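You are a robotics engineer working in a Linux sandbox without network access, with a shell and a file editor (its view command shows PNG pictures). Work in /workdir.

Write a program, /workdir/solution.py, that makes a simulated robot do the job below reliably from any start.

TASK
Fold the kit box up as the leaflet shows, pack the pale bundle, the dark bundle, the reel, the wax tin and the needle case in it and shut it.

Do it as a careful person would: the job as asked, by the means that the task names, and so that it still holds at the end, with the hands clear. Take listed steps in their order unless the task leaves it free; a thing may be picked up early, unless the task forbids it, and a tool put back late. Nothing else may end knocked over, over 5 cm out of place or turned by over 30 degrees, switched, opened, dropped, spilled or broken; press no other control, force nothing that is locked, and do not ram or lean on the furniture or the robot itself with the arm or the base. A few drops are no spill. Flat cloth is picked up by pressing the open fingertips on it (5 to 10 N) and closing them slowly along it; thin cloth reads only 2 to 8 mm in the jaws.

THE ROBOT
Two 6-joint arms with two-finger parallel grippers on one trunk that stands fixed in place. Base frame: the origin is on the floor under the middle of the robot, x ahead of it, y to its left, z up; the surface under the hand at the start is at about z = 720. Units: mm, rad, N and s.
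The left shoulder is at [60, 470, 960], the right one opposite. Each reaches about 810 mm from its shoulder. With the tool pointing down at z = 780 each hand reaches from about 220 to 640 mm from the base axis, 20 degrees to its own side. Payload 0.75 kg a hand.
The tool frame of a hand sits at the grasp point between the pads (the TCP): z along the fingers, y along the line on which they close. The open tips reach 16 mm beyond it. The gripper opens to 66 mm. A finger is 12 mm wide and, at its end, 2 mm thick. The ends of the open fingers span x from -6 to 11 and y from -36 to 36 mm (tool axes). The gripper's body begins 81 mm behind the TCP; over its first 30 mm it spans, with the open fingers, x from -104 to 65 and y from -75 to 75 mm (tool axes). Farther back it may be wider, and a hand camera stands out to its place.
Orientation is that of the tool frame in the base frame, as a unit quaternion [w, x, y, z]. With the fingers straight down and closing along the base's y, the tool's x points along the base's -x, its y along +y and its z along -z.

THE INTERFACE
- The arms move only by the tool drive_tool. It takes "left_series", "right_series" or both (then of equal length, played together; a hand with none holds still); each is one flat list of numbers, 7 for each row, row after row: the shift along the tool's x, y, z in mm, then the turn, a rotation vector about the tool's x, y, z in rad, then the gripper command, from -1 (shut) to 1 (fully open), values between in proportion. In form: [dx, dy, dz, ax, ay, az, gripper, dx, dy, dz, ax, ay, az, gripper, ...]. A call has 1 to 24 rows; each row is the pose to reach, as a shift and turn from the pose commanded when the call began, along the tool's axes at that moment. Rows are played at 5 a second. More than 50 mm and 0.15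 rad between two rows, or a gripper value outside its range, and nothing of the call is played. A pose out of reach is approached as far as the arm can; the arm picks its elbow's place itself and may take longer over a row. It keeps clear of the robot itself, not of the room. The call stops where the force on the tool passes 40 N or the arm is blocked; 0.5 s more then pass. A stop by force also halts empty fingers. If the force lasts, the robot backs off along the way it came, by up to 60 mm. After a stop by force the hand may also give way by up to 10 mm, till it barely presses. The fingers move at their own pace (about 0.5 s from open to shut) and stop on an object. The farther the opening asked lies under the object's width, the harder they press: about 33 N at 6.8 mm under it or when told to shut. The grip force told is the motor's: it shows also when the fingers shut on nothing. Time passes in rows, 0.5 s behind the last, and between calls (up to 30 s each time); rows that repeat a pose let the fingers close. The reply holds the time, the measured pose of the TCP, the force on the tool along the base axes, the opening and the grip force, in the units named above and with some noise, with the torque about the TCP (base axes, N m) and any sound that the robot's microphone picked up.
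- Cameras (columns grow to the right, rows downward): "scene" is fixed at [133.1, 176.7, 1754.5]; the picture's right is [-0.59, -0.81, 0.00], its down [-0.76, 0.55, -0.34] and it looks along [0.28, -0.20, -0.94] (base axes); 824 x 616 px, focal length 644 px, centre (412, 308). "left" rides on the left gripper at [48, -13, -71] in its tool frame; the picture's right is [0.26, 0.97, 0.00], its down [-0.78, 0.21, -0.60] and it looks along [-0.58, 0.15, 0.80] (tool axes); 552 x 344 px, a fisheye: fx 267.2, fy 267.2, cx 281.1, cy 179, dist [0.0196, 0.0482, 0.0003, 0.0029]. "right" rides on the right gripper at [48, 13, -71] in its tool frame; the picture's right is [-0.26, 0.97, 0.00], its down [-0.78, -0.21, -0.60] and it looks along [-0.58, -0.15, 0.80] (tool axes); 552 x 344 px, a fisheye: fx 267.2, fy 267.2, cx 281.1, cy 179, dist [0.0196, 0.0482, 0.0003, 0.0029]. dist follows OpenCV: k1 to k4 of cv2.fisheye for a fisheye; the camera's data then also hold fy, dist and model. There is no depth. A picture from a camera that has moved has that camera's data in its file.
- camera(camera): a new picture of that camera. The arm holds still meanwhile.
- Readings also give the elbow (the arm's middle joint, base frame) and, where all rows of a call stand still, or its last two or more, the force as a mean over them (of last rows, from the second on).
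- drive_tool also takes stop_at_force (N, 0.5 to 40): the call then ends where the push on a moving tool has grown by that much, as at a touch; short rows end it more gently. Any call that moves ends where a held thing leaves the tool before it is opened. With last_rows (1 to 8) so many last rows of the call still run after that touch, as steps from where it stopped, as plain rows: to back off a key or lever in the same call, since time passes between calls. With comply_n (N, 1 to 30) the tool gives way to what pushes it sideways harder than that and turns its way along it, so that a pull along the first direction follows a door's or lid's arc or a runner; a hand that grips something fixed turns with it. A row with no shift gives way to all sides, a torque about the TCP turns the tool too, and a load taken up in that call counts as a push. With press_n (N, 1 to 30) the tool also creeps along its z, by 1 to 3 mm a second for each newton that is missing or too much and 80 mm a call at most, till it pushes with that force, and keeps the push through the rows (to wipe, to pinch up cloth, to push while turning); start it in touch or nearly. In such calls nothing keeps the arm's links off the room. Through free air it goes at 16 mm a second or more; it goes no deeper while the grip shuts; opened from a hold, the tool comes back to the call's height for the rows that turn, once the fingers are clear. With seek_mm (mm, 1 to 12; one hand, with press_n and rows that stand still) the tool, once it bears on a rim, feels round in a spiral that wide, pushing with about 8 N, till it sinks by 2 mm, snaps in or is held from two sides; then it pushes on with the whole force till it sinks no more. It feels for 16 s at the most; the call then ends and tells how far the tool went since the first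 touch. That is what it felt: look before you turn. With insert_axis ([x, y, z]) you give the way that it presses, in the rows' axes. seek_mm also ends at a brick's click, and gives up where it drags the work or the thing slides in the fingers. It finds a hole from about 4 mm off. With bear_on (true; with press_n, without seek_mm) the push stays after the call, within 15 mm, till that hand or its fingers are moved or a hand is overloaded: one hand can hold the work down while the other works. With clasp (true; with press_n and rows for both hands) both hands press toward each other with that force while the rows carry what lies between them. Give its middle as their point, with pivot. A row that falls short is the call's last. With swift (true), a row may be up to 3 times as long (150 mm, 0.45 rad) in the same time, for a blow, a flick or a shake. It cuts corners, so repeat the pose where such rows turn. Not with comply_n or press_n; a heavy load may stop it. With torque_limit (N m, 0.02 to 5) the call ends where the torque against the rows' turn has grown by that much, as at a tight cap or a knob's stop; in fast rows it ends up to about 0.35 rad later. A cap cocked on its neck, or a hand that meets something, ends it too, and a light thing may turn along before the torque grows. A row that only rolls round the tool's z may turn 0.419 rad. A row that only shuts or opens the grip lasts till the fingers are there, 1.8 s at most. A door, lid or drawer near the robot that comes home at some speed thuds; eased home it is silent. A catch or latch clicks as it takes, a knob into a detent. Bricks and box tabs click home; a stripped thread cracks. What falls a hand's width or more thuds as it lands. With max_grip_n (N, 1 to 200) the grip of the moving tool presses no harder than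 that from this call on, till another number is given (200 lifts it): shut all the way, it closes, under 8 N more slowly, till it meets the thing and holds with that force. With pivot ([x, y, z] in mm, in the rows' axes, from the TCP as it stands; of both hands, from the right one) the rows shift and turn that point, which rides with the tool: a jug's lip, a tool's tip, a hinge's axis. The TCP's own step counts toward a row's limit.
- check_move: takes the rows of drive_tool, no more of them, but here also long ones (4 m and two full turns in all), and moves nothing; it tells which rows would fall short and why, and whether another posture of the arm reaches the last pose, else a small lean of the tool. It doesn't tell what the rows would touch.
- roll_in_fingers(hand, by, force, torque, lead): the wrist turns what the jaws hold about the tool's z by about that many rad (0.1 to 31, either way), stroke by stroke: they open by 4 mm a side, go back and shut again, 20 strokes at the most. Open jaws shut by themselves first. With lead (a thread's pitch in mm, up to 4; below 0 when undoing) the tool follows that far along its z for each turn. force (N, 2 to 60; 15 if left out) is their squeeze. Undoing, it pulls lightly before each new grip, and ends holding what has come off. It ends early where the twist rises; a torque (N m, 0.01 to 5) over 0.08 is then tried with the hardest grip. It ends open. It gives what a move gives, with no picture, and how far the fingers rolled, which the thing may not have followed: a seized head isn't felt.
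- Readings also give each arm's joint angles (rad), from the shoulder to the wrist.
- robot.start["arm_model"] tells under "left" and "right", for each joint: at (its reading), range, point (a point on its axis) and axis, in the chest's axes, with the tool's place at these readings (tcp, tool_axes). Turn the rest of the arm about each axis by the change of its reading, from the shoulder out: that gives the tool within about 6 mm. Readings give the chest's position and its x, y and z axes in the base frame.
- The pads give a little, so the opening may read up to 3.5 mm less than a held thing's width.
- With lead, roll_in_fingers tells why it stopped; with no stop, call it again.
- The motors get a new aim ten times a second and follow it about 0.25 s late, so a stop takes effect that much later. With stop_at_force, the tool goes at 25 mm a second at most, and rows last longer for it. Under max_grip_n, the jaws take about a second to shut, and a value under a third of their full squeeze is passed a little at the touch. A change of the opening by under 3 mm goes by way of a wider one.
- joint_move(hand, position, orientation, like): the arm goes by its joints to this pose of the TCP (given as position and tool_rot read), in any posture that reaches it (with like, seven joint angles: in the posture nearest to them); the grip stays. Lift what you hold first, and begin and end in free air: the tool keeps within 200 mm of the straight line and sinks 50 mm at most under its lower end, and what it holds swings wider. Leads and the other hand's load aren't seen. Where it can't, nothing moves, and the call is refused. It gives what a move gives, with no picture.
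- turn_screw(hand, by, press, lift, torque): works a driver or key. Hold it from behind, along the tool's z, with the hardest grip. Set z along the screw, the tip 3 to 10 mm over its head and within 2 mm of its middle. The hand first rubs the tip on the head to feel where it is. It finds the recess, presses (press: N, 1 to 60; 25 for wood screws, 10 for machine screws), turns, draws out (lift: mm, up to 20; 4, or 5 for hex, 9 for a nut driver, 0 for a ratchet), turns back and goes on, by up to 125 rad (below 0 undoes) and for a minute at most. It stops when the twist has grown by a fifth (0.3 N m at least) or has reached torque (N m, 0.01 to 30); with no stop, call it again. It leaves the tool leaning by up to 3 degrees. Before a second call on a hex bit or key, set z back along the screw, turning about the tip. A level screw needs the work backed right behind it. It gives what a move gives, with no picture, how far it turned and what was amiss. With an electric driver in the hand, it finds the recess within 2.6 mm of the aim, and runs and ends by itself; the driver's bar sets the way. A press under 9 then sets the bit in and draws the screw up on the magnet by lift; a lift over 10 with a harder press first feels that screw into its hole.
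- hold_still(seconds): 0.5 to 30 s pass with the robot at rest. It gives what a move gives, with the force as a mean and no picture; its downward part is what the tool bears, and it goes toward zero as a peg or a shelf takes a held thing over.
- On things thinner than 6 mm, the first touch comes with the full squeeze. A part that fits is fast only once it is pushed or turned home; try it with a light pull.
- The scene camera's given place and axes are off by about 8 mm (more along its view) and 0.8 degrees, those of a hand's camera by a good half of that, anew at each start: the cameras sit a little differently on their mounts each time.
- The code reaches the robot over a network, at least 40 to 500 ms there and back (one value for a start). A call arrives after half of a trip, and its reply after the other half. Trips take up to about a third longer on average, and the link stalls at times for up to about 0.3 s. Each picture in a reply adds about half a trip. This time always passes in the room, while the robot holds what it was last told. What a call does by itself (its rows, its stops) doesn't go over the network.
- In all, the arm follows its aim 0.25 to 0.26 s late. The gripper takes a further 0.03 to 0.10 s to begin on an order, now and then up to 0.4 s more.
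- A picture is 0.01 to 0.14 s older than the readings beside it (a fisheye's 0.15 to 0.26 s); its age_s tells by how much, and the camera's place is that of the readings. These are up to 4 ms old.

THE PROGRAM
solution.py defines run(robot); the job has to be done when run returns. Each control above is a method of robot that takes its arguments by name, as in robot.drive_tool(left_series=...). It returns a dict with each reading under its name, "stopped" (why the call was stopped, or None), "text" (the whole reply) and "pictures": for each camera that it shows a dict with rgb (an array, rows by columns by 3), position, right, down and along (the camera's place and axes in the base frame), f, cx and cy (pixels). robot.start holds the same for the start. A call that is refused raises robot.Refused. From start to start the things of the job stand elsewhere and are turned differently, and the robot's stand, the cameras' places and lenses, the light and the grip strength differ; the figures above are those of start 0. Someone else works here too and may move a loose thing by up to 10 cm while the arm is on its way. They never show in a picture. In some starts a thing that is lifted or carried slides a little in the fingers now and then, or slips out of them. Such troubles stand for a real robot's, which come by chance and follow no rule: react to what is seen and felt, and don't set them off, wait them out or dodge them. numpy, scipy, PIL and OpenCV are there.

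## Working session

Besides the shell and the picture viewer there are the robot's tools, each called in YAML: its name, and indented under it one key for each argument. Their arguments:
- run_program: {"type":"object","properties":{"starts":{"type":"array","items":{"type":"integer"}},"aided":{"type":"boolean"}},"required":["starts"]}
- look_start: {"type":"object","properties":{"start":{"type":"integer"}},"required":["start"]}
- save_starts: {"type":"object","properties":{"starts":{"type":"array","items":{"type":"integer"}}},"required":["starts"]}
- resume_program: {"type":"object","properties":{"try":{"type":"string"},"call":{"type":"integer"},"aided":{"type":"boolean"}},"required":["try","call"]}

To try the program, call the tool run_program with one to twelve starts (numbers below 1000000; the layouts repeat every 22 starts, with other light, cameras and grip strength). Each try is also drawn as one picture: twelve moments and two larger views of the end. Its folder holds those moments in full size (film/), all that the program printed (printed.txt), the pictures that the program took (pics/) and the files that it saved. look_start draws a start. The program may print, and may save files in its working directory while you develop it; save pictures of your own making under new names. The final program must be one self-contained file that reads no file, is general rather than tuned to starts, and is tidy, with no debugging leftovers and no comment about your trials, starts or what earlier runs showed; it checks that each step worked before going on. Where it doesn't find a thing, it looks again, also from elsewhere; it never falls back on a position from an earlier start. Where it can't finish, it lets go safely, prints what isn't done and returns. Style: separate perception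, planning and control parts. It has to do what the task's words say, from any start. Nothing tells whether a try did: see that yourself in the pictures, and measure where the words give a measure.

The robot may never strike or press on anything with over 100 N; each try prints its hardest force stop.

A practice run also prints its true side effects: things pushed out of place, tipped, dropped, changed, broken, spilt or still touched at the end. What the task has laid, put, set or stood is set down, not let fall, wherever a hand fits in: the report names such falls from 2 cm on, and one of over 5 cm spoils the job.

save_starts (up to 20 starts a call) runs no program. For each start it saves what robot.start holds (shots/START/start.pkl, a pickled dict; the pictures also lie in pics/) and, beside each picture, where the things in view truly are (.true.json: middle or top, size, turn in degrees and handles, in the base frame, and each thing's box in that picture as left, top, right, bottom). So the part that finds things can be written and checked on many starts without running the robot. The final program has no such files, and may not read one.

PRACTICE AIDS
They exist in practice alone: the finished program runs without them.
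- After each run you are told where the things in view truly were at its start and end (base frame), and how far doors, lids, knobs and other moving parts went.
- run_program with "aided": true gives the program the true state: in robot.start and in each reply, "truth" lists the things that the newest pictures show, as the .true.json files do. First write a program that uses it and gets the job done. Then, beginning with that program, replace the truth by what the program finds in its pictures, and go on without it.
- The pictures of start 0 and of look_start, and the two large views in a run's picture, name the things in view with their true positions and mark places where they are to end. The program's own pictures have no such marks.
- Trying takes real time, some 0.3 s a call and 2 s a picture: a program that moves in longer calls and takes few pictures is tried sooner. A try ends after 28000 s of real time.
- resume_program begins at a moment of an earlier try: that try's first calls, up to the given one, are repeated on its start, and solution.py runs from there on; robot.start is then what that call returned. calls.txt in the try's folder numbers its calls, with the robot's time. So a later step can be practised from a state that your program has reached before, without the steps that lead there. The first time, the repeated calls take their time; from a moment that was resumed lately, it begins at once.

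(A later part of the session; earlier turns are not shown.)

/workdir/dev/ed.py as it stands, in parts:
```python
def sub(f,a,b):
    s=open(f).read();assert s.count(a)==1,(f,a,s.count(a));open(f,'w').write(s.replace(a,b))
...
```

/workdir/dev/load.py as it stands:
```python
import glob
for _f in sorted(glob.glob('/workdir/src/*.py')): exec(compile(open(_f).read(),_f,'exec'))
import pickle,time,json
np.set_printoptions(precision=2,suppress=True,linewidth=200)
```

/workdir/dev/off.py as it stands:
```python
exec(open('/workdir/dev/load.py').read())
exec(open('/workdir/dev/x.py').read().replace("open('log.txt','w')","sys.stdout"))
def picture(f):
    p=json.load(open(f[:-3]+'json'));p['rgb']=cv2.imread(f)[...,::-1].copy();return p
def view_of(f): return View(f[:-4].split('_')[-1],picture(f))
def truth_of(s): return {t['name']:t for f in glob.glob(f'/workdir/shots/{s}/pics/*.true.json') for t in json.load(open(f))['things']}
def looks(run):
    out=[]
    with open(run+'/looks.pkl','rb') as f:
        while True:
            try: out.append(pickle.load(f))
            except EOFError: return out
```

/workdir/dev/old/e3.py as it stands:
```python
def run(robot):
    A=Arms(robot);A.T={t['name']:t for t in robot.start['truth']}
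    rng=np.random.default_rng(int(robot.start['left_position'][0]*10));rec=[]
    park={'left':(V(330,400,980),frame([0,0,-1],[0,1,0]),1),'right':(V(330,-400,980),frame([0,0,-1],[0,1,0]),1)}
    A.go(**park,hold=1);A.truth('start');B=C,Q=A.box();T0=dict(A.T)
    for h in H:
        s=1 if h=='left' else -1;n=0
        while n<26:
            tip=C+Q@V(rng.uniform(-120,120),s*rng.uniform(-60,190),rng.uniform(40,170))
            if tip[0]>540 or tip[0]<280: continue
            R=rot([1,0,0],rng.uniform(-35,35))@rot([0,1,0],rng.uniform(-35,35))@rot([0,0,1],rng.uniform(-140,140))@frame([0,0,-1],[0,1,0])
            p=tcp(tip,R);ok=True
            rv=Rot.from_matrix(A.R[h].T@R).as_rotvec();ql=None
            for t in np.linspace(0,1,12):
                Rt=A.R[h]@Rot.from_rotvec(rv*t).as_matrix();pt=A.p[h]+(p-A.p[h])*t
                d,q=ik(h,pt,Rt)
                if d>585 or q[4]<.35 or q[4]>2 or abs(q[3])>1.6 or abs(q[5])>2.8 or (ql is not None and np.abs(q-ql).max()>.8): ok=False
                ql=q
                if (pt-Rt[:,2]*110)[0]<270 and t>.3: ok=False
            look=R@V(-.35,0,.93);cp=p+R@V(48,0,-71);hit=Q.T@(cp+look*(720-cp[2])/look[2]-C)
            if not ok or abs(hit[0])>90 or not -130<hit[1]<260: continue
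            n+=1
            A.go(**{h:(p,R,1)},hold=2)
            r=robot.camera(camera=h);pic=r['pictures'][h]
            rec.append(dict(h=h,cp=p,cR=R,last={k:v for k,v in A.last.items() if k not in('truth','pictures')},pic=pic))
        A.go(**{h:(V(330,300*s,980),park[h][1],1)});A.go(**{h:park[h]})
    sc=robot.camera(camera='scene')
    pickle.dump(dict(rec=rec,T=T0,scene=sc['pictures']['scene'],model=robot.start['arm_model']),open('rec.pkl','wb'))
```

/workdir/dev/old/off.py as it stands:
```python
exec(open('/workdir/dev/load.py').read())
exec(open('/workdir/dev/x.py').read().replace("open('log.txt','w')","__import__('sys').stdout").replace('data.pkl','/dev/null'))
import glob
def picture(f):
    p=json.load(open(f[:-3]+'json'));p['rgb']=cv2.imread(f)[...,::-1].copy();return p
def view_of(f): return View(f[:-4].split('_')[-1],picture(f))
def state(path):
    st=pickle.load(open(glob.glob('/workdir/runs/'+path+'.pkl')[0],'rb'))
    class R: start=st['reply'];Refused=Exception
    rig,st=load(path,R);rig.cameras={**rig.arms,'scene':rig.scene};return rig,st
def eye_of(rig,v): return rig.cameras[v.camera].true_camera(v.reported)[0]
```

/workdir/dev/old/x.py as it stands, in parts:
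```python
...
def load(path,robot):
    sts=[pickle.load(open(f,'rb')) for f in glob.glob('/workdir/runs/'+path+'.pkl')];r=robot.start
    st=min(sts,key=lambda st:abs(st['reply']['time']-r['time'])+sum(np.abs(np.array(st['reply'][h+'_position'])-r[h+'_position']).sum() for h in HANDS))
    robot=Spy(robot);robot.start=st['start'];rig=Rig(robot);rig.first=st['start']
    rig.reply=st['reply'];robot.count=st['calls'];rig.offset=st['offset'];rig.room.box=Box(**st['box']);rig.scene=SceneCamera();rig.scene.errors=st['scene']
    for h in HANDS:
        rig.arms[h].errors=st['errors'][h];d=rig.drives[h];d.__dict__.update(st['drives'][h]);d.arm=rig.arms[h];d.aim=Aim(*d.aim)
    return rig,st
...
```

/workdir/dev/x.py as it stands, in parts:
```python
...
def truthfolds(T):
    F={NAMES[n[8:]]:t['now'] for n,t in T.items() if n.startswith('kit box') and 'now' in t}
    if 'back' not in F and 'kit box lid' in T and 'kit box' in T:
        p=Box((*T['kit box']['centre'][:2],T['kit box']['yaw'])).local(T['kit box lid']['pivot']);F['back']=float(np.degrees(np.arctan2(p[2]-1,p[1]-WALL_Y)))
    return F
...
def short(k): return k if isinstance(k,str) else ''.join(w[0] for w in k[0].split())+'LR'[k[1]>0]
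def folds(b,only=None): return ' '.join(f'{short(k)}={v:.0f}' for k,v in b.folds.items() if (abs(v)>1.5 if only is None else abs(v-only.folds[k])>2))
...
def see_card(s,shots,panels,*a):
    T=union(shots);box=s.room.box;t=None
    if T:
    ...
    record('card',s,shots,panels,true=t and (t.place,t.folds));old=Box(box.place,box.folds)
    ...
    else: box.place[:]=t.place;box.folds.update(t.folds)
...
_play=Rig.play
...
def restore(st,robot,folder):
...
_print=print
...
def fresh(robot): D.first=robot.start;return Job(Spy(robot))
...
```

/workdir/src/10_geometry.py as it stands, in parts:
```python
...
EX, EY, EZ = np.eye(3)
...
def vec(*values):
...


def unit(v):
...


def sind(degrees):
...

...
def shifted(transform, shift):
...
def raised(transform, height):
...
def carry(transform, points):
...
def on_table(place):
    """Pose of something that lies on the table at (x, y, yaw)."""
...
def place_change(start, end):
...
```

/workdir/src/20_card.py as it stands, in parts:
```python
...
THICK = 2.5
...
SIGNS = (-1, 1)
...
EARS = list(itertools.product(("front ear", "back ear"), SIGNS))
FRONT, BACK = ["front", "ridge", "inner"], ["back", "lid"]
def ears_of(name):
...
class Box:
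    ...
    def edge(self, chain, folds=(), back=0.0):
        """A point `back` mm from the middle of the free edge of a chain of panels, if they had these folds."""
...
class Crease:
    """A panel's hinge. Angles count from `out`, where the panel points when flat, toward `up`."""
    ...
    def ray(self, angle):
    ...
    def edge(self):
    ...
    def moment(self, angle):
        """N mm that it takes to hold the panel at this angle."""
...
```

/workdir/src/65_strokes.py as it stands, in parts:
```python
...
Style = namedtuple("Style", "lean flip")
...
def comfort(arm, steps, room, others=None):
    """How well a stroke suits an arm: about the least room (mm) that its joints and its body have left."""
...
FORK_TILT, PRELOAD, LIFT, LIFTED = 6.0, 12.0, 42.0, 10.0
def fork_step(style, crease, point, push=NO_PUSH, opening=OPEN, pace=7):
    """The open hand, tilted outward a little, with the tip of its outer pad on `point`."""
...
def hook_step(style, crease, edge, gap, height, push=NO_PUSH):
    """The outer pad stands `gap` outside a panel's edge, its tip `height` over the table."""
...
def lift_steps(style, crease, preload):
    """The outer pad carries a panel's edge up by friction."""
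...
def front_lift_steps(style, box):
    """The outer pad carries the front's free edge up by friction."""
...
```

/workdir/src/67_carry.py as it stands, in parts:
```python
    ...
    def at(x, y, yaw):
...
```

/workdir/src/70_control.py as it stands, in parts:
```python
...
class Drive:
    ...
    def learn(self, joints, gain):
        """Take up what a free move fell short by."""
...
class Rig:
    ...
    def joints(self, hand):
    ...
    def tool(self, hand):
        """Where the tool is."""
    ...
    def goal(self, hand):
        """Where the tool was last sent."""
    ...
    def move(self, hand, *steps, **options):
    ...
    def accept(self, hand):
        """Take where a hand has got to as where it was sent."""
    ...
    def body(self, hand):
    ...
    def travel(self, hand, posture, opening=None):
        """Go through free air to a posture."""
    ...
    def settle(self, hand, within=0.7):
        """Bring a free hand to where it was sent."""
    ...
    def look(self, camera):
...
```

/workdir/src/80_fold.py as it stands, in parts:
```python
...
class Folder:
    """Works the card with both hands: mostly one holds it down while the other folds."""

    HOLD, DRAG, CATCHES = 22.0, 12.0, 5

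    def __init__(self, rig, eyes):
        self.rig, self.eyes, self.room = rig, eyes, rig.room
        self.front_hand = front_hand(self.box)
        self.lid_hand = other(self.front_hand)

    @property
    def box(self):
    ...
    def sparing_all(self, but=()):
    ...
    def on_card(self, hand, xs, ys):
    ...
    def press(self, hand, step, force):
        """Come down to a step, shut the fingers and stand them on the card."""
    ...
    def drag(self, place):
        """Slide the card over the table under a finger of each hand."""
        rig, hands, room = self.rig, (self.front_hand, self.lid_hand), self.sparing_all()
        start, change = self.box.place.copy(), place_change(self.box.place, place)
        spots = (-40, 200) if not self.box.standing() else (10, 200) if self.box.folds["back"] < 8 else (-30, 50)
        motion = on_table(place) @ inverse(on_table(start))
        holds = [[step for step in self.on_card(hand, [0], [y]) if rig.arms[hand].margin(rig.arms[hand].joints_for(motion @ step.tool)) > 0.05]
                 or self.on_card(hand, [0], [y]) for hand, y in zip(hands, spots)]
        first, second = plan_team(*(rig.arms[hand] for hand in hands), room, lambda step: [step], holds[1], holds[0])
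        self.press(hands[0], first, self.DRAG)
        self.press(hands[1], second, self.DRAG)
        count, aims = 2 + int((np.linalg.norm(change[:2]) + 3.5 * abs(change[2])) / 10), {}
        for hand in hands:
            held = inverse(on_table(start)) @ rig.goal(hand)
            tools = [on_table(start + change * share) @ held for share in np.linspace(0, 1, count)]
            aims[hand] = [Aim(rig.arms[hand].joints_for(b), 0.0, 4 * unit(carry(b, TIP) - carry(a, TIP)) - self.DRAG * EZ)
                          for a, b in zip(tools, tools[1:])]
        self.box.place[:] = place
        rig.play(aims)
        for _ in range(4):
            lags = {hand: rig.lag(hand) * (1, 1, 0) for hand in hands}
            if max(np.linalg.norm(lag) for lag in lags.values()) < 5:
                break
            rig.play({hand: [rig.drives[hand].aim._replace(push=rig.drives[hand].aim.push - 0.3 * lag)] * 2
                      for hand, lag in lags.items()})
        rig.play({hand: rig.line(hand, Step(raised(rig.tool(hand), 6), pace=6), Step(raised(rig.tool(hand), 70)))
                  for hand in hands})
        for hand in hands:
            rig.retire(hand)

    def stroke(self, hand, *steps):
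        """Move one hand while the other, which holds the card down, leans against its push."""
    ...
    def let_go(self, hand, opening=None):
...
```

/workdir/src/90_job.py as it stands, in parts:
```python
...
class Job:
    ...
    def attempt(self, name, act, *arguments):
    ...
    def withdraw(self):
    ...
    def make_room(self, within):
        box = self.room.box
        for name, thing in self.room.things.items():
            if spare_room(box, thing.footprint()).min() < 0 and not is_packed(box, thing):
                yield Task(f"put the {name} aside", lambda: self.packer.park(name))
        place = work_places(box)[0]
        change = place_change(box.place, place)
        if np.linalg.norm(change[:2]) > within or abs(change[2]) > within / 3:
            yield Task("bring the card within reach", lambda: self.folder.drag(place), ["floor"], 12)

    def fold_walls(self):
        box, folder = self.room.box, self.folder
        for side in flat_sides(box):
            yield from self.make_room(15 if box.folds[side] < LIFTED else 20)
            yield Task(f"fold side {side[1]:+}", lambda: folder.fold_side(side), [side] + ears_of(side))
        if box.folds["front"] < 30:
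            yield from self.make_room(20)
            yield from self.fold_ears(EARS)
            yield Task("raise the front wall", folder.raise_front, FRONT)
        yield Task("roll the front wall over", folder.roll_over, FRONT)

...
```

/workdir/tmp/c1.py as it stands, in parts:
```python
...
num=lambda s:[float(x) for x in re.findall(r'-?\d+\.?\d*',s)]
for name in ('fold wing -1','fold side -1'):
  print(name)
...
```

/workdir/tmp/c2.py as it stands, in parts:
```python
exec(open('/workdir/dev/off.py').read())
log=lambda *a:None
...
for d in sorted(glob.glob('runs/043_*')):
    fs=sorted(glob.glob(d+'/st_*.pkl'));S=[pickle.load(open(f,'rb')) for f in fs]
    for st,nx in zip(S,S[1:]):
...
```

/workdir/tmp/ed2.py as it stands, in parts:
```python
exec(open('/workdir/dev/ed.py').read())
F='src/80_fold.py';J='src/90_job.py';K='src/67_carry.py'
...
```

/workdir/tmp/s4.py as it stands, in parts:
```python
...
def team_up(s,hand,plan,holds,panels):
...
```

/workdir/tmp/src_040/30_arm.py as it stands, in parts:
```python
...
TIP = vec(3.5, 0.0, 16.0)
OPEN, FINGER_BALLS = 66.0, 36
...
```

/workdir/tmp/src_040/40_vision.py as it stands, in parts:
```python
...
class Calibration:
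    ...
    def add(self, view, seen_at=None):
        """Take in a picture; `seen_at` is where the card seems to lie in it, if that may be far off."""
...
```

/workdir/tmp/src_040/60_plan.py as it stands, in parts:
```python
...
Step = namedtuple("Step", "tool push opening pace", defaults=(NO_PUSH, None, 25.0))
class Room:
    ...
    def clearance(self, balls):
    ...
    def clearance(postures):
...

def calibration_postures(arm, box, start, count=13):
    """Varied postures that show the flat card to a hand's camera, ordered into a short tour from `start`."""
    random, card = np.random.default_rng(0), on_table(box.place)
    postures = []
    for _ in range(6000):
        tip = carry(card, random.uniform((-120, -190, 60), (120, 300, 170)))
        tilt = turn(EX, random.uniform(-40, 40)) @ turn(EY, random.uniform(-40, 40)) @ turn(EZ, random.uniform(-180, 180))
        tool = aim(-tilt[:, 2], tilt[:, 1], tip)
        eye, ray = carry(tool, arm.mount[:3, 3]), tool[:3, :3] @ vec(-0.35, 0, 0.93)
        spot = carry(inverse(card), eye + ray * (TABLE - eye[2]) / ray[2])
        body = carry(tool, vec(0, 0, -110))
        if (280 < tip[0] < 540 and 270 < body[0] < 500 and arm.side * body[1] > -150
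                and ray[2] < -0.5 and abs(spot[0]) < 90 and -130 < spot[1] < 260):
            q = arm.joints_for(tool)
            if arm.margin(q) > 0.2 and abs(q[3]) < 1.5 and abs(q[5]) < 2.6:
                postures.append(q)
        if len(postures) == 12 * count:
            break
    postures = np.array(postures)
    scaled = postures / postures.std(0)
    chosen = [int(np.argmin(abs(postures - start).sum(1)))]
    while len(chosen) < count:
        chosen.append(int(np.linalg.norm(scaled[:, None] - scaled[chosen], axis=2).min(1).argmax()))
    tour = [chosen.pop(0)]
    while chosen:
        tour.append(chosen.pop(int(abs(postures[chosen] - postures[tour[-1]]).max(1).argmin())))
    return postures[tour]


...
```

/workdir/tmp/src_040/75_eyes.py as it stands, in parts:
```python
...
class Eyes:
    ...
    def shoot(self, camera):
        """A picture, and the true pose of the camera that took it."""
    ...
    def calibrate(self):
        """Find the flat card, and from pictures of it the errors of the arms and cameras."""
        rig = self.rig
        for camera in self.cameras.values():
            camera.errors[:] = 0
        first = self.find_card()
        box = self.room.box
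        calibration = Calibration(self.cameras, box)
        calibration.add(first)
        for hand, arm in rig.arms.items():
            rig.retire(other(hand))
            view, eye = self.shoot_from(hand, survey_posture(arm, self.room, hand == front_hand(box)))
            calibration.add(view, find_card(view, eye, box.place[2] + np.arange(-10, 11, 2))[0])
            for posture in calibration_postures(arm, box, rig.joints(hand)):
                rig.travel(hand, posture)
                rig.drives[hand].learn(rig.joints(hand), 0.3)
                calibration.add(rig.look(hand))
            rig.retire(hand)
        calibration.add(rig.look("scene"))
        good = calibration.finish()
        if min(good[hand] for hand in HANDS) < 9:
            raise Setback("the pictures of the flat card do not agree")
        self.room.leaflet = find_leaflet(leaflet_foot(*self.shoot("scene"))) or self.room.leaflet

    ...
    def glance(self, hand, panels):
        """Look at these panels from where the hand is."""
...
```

```bash
cd /workdir; cat > tmp/c3.py <<'E'
exec(open('/workdir/dev/off.py').read())
log=lambda *a:None
class R: start=None;Refused=Exception
d='runs/043_start150'
for f in sorted(glob.glob(d+'/st_*.pkl')):
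    st=pickle.load(open(f,'rb'));t=st['task']
    if t not in('fold wing -1','fold side -1','raise the front wall'): continue
    job=restore(st,R(),'none');f=job.folder;rig=job.rig;box=f.box
    name,hand,offs={'fold wing -1':(('wing',-1),'left',(-15,5,25,45)),'fold side -1':(('side',-1),'right',(-50,-25,0,25)),'raise the front wall':('front','right',(0,))}[t]
    _print(t,box.place,'leans',list(range(-40,41,5)))
    for off in offs:
        def plan(style):
            c=Crease(box,name,off)
            if name=='front': return [hook_step(style,c,box.edge(FRONT),6,2)]+front_lift_steps(style,box)
            return [hook_step(style,c,c.edge(),6,2)]+lift_steps(style,c,PRELOAD)
        for flip in SIGNS: _print(off,flip,' '.join('%4.0f'%max(-99,comfort(rig.arms[hand],plan(Style(l,flip)),f.sparing_all([name]+EARS[:2]*(name=='front')))) for l in range(-40,41,5)))
E
python3 tmp/c3.py; grep -h -A12 "== raise the front wall 1" runs/043_start1{33,35,50}/log.txt | grep -v press | cut -c1-160
```

```text
fold side -1 [403.3  -2.4  -0.7] leans [-40, -35, -30, -25, -20, -15, -10, -5, 0, 5, 10, 15, 20, 25, 30, 35, 40]
-50 -1    4    2   -7   -5    7   21   32   28   24   20   17   15   14   13   11   -2  -20
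-50 1    5    1   -7   -2   11   25   35   38   38   37   36   34   29   21    9   -6  -99
-25 -1    2   -2   -7   -1   13   27   32   27   22   19   17   15   14    9   -6  -99  -99
-25 1    3   -3   -6    3   17   31   37   38   37   36   33   28   19    7  -10  -99  -99
0 -1   -0   -5   -5    5   20   32   30   25   21   18   16   15    7  -10  -99  -99  -99
0 1    1   -5   -3    9   24   35   37   36   35   32   26   17    3  -19  -99  -99  -99
25 -1   -2   -6   -1   12   26   33   28   24   20   18   16    3  -21  -99  -99  -99  -99
25 1   -1   -5    2   16   30   37   36   33   30   24   14   -1  -99  -99  -99  -99  -99
raise the front wall [416.4  -3.1  -1.1] leans [-40, -35, -30, -25, -20, -15, -10, -5, 0, 5, 10, 15, 20, 25, 30, 35, 40]
0 -1    1   13   24   34   42   48   51   54   54   49   38   25   15   10   12   17   17
0 1    5   15   20   23   26   30   35   41   48   46   35   23   13   10   12   15    8
fold wing -1 [ 396.8 -126.6   -1.6] leans [-40, -35, -30, -25, -20, -15, -10, -5, 0, 5, 10, 15, 20, 25, 30, 35, 40]
-15 -1   -9   -3    8   19   29   38   45   46   47   45   39   26   13    5    6   13   13
-15 1    1   10   11   12   14   17   20   25   31   38   35   22   10    3    7   14    8
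5 -1   -5   -2    9   21   33   43   47   47   47   44   35   21    9    4    8   15   13
5 1    8    9   11   12   14   17   21   27   33   40   31   18    6    3    9   15    8
25 -1   -4    5   18   31   41   47   48   48   47   42   30   17    6    3   10   16   11
25 1    7    9   10   12   14   18   22   28   35   39   27   13    4    4   12   16    9
45 -1    8   18   29   41   47   48   48   48   46   39   26   13    4    4   13   18    7
45 1    6    8   10   12   15   18   23   30   37   35   22    9    2    5   15   18    9
== raise the front wall 1 t=931 #515
    team 41/18 gap 48 cpu 9
    right Style(lean=-5, flip=1) holder lean 22.0 [ 0.2 26.2  3.6]
    catch_edge r [  -5.1 -168.1    3.3] lag [-0.4 -1.2 -0.6] F [-7 -5 16] w 66.0 | H [ 0.2  0.3 -0.1] #529 
    catch_edge r [  -4.6 -168.1    3.4] lag [ 0.5 -1.5  0.1] F [ -3 -12  13] w 66.0 | H [ 0.2  0.3 -0.2] #530 
    catch_edge r [  -7.5 -159.9    3.6] lag [-2.9  6.7  0.2] F [ -4 -13  11] w 66.0 | H [0.2 0.2 0. ] #531 
    catch_edge r [ -13.9 -111.3   85.5] lag [-6.3  6.6 -1. ] F [-8 -7  2] w 66.0 | H [0.  0.2 0.1] #532 
    catch_edge r [  -3.6 -171.5   33.8] lag [ 1.2 -0.6 -0. ] F [0 1 3] w 66.0 | H [0.1 0.3 0.1] #533 
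  glance t=974 #535 [412.9  -1.8   0.1] 
    catch_edge r [  -5.5 -169.6    3.1] lag [-0.7 -2.7 -0.8] F [-9 -7 18] w 66.0 | H [0.2 0.2 0.1] #536 
    catch_edge r [  -5.1 -165.5    3.5] lag [0.3 2.6 0.4] F [-5 -9  7] w 66.0 | H [ 0.1  0.3 -0. ] #537 
--
== raise the front wall 1 t=1006 #483
    team 43/18 gap 49 cpu 7
    right Style(lean=-5, flip=1) holder lean 22.0 [-0.1 25.2  4.2]
    catch_edge r [  -6.  -168.6    3.1] lag [-1.3 -1.7 -0.8] F [-5 -6 17] w 65.8 | H [ 0.3 -0.1  0.2] #497 
    catch_edge r [  -7.1 -162.7    3.3] lag [-1.2  4.4  0.2] F [ -5 -10   9] w 66.1 | H [ 0.3  0.  -0. ] #498 
    catch_edge r [  -7.7 -160.     3.3] lag [-0.6  1.2  0. ] F [ -5 -15  12] w 66.1 | H [ 0.4  0.  -0. ] #499 
    catch_edge r [ -13.4 -111.2   84.7] lag [-5.6  6.9 -1.4] F [-7 -7  1] w 65.8 | H [ 0.3 -0.1  0.1] #500 
    catch_edge r [  -4.7 -171.5   34.5] lag [ 0.  -0.6  0.6] F [1 0 4] w 65.8 | H [ 0.4 -0.2  0.1] #501 
  glance t=1051 #503 [416.7  -0.8  -1. ] 
    catch_edge r [  -6.4 -168.9    2.9] lag [-1.7 -2.  -1. ] F [-5 -4 16] w 66.1 | H [ 0.4 -0.2 -0. ] #504 
    catch_edge r [  -6.  -165.4    3.1] lag [0.5 2.  0.2] F [ -6 -13  13] w 66.1 | H [ 0.4 -0.1 -0.2] #505 
--
== raise the front wall 1 t=790 #431
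    team 41/19 gap 49 cpu 10
    right Style(lean=-5, flip=1) holder lean 22.0 [ 1.1 25.   4.1]
    catch_edge r [  -5.6 -167.8    2.5] lag [-0.8 -0.8 -1.4] F [-2 -2 13] w 66.0 | H [ 0.1 -0.1 -0.1] #447 
    catch_edge r [  -5.5 -164.3    3. ] lag [0.  2.  0.5] F [ -5 -12  12] w 66.0 | H [ 0.1 -0.1 -0. ] #448 
    catch_edge r [  -6.  -160.     3.1] lag [-0.5  2.8  0.1] F [ -3 -13  11] w 66.0 | H [ 0.2 -0.1 -0.1] #449 
    catch_edge r [  -6.8 -116.2   85.7] lag [-0.8  1.9 -0.3] F [-8 -9  2] w 66.0 | H [ 0.  -0.1 -0.1] #450 
    catch_edge r [  -4.5 -172.1   34.6] lag [ 0.3 -1.2  0.8] F [2 0 4] w 66.0 | H [ 0.1  0.  -0. ] #451 
  glance t=835 #453 [416.4  -3.1  -1.1] front=13 ridge=6
    raise_fron r [  -3.5 -162.6   18.5] lag [1.2 0.5 1.3] F [-6 -5  4] w 66.0 | H [ 0.1  0.  -0. ] #454 
    raise_fron r [  -3.4 -114.8   72.2] lag [1.3 1.5 0.6] F [ 1 -1 -6] w 66.0 | H [ 0.1  0.  -0. ] #455 
```

```bash
cd /workdir; cat dev/ed.py mk.sh; grep -B3 -A3 "robot's body" runs/043_start136/log.txt | cut -c1-260 | head -8
python3 - <<'E'
exec(open('dev/ed.py').read())
sub('80_fold','''        self.press(hands[0], first, self.DRAG)
        self.press(hands[1], second, self.DRAG)
        count, aims = 2 + int((np.linalg.norm(change[:2]) + 3.5 * abs(change[2])) / 10), {}
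        for hand in hands:
''','''        ways = np.array([np.linalg.norm((motion @ step.tool - step.tool)[:3, 3]) for step in (first, second)])
        count, aims = 2 + int((np.linalg.norm(change[:2]) + 3.5 * abs(change[2])) / 10), {}
        for hand, step, force in zip(hands, (first, second), 3 + 8 * ways / ways.max()):
            self.press(hand, step, force)
''')
sub('80_fold',"- self.DRAG * EZ)\n","- force * EZ)\n")
sub('80_fold','HOLD, DRAG, CATCHES = 22.0, 12.0, 5','HOLD, CATCHES = 22.0, 5')
sub('80_fold','"""Slide the card over the table under a finger of each hand."""','"""Slide the card over the table under a finger of each hand; the one that it turns about presses less."""')
sub('90_job','["floor"], 12)','["floor"], 24)')
sub('75_eyes','''            for posture in calibration_postures(arm, box, rig.joints(hand)):
                rig.travel(hand, posture)
                rig.drives[hand].learn(rig.joints(hand), 0.3)
                calibration.add(rig.look(hand))
''','''            for posture in calibration_postures(arm, self.room, rig.joints(hand), self.random):
                with contextlib.suppress(Setback):
                    rig.travel(hand, posture)
                    rig.drives[hand].learn(rig.joints(hand), 0.3)
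                    calibration.add(rig.look(hand))
''')
sub('60_plan','def calibration_postures(arm, box, start, count=13):','def calibration_postures(arm, room, start, random, count=13):')
sub('60_plan','''    random, card = np.random.default_rng(0), on_table(box.place)
    postures = []
''','''    card, postures = on_table(room.box.place), []
''')
sub('60_plan','and abs(q[5]) < 2.6:','and abs(q[5]) < 2.6 and room.clearance(arm.body(q, OPEN)).min() > 15:')
E
```

```text
def sub(f,a,b):
    s=open(f).read();assert s.count(a)==1,(f,a,s.count(a));open(f,'w').write(s.replace(a,b))
def between(f,a,b,new):
    s=open(f).read();i=s.index(a);j=s.index(b,i+1) if b else len(s);open(f,'w').write(s[:i]+new+s[j:])
#!/bin/bash
# mk.sh experiment [state.pkl]
cd /workdir
{ for f in src/*.py; do cat $f; echo; echo; done; cat dev/x.py
if [ -n "$2" ]; then python3 -c "
import sys,base64,zlib
print('import base64,zlib;STATE=pickle.loads(zlib.decompress(base64.b64decode(%r)))'%base64.b64encode(zlib.compress(open(sys.argv[1],'rb').read())))" $2; fi
for e in ${1//,/ }; do cat dev/$e.py; done; } > solution.py
python3 -m py_compile solution.py
== find the flat card 1 t=0 #0
   !! 36 drive_tool ["left hand out of reach, approached as far as the arm can: row 11 (row 11: the arm would meet the robot's body; short by 15.0 mm and 0.052 rad)"]
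>> Setback (find the flat card): a move was cut short: out of reach
    _back_off  l [-106.    70.3   86.1] lag [-0.   0.3  4.7] F [  0 -13  -6] w 65.9 #37 
    _back_off  l [-124.8   93.4  148.4] lag [ 1.7 -0.2  7.5] F [-1 -6 -5] w 65.9 #38 
== find the flat card 2 t=82 #43
   !! 84 drive_tool ["left hand out of reach, approached as far as the arm can: row 11 (row 11: the arm would meet the robot's body; short by 15.0 mm and 0.052 rad)"]
>> Setback (find the flat card): a move was cut short: out of reachTraceback (most recent call last):
  File "<stdin>", line 2, in <module>
  File "<string>", line 2, in sub
FileNotFoundError: [Errno 2] No such file or directory: '80_fold'
```

```bash
cd /workdir; cat > dev/ed.py <<'E'
def _p(f): return f if '/' in f else f'/workdir/src/{f}.py'
def sub(f,a,b):
    f=_p(f);s=open(f).read();assert s.count(a)==1,(f,a,s.count(a));open(f,'w').write(s.replace(a,b))
def between(f,a,b,new):
    f=_p(f);s=open(f).read();i=s.index(a);j=s.index(b,i+1) if b else len(s);open(f,'w').write(s[:i]+new+s[j:])
E
python3 - <<'E'
exec(open('dev/ed.py').read())
sub('80_fold','''        self.press(hands[0], first, self.DRAG)
        self.press(hands[1], second, self.DRAG)
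        count, aims = 2 + int((np.linalg.norm(change[:2]) + 3.5 * abs(change[2])) / 10), {}
        for hand in hands:
''','''        ways = np.array([np.linalg.norm((motion @ step.tool - step.tool)[:3, 3]) for step in (first, second)])
        count, aims = 2 + int((np.linalg.norm(change[:2]) + 3.5 * abs(change[2])) / 10), {}
        for hand, step, force in zip(hands, (first, second), 3 + 8 * ways / ways.max()):
            self.press(hand, step, force)
''')
sub('80_fold',"- self.DRAG * EZ)\n","- force * EZ)\n")
sub('80_fold','HOLD, DRAG, CATCHES = 22.0, 12.0, 5','HOLD, CATCHES = 22.0, 5')
sub('80_fold','"""Slide the card over the table under a finger of each hand."""','"""Slide the card over the table under a finger of each hand; the one that it turns about presses less."""')
sub('90_job','["floor"], 12)','["floor"], 24)')
sub('75_eyes','''            for posture in calibration_postures(arm, box, rig.joints(hand)):
                rig.travel(hand, posture)
                rig.drives[hand].learn(rig.joints(hand), 0.3)
                calibration.add(rig.look(hand))
''','''            for posture in calibration_postures(arm, self.room, rig.joints(hand), self.random):
                with contextlib.suppress(Setback):
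                    rig.travel(hand, posture)
                    rig.drives[hand].learn(rig.joints(hand), 0.3)
                    calibration.add(rig.look(hand))
''')
sub('60_plan','def calibration_postures(arm, box, start, count=13):','def calibration_postures(arm, room, start, random, count=13):')
sub('60_plan','''    random, card = np.random.default_rng(0), on_table(box.place)
    postures = []
''','''    card, postures = on_table(room.box.place), []
''')
sub('60_plan','and abs(q[5]) < 2.6:','and abs(q[5]) < 2.6 and room.clearance(arm.body(q, OPEN)).min() > 15:')
E
cat > dev/e22.py <<'E'
def peek(job,h):
    T={t['name']:t for t in job.rig.robot.camera(camera=h).get('truth',[])}
    return truthfolds(T)
def trial(job,h,name,off,style,tag,top=15,preload=12,tilt=6,unload=0,lateral=0,pace=7,fade=100,down=11,hook=0):
    global FORK_TILT
    FORK_TILT=tilt
    f=job.folder;rig=job.rig;c=Crease(f.box,name,off);edge=c.edge();side=np.cross(EZ,c.out)
    arm=rig.arms[h];tang=unit(np.cross(EZ,(edge-arm.shoulder)*(1,1,0)));side=side*np.sign((tang@side)*(tang@-c.out))
    rig.play=lambda a,**o:_play(rig,a,**o)
    rig.move(h,hook_step(style,c,edge,8,25)._replace(pace=15),hook_step(style,c,edge,6,8));rig.settle(h)
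    touch=hook_step(style,c,edge,0,0)
    rig.move(h,hook_step(style,c,edge,6,0,-4*EZ),hook_step(style,c,edge,6,0,-down*EZ))
    for shove in (8,10,12,14,16):
        rig.accept(h);f.stroke(h,Step(shifted(rig.tool(h),-1.5*c.out),-shove*c.out-(6 if shove<12 else 2)*EZ-lateral*side))
        if (rig.tool(h)-touch.tool)[:3,3]@c.out<1.0: break
    if unload:
        rig.accept(h);s=Step(rig.tool(h),-preload*c.out-2*EZ-lateral*side);f.stroke(h,s,s,s)
    t0=carry(rig.tool(h),TIP);offset=t0-carry(touch.tool,TIP);rig.accept(h)
    angles=[a for a in (10.5,21,31.5,42) if a<top]+[top]
    steps=[fork_step(style,c,c.at(a,c.reach)-THICK/2*c.ray(a+90)+offset,c.moment(a)/c.reach*c.ray(a+90)-preload*(1-a/fade)*c.ray(a)-lateral*side,pace=pace) for a in angles]
    f.stroke(h,*steps,steps[-1])
    d=carry(rig.tool(h),TIP)-t0;a=peek(job,h).get(name,np.nan)
    if top<20: rig.accept(h);f.stroke(h,Step(shifted(rig.tool(h),3*c.out),pace=12),hook_step(style,c,edge,12,25)._replace(pace=12))
    else: f.stroke(h,Step(raised(rig.goal(h),5),pace=12),hook_step(style,c,edge,10,30)._replace(pace=12))
    job.eyes.glance(h,[name])
    log('TRIAL',short(name),tuple(style),tag,top,'rest0 %.1f shove %d in %.1f lat %.1f up %.1f angle %.1f slip %.1f rest %.1f'%(c.rest,shove,-d@c.out,d@side,d[2],a,d[2]-c.reach*(sind(a)-sind(c.rest)),f.box.folds[name]))
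    FORK_TILT=6;del rig.play
    return f.box.folds[name]
V={'base':{},'unload':dict(unload=1),'pre16':dict(preload=16,fade=200),'lat4':dict(lateral=4),'low':dict(preload=7),'slow':dict(pace=3),'tilt2':dict(tilt=2)}
def study(job,h,name,holds,sets,k):
    global plan_team
    f=job.folder;keep=plan_team;order=sets[k%len(sets)+1:]+sets[:k%len(sets)+1]
    for n,(off,styles) in enumerate(order):
        def plan(style):
            c=Crease(f.box,name,off);return [hook_step(style,c,c.edge(),6,2)]+lift_steps(style,c,PRELOAD)
        plan_team=lambda a,b,r,p,hs:keep(a,b,r,p,hs,styles)
        try:
            st=f.team_up(h,plan,holds(off),[name]+ears_of(name))
            for tag in V:
                if f.box.folds[name]<2: trial(job,h,name,off,st,tag,**V[tag])
            if n==len(order)-1:
                for tag in ['base','pre16','lat4','unload','slow']:
                    if trial(job,h,name,off,st,tag,42,**V[tag])>2.5: break
            f.let_go(h)
        except Setback as e:
            log('setback',e);job.rig.__dict__.pop('play',None);job.withdraw()
        plan_team=keep
def bring(job,place):
    for _ in range(4):
        ch=place_change(job.room.box.place,place)
        if np.linalg.norm(ch[:2])<20 and abs(ch[2])<6: break
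        job.attempt('bring',lambda:job.folder.drag(place));job.eyes.see_card([job.eyes.shoot('scene')],['floor'])
def run(robot):
    job=fresh(robot)
    try:
        job.attempt('find',job.prepare);f=job.folder;k=int(os.getcwd().split('start')[-1])//22 if 'start' in os.getcwd() else int(abs(robot.start['left_position'][0]*10))
        S=lambda l:[Style(l,s) for s in SIGNS]
        bring(job,vec(403,0,0))
        study(job,'right',('side',-1),lambda off:f.on_card('left',[25,50],[off+10,off+30]),[(0,S(-20)),(-45,S(25)),(0,S(5))],k)
        bring(job,vec(392,-140,0))
        study(job,'left',('wing',-1),lambda off:f.on_card('right',(20,45),(165,185,205)),[(25,S(10)),(35,S(35)),(35,S(-25))],k)
    except Exception: log(traceback.format_exc())
E
./mk.sh e22
```

```text
(no output)
```

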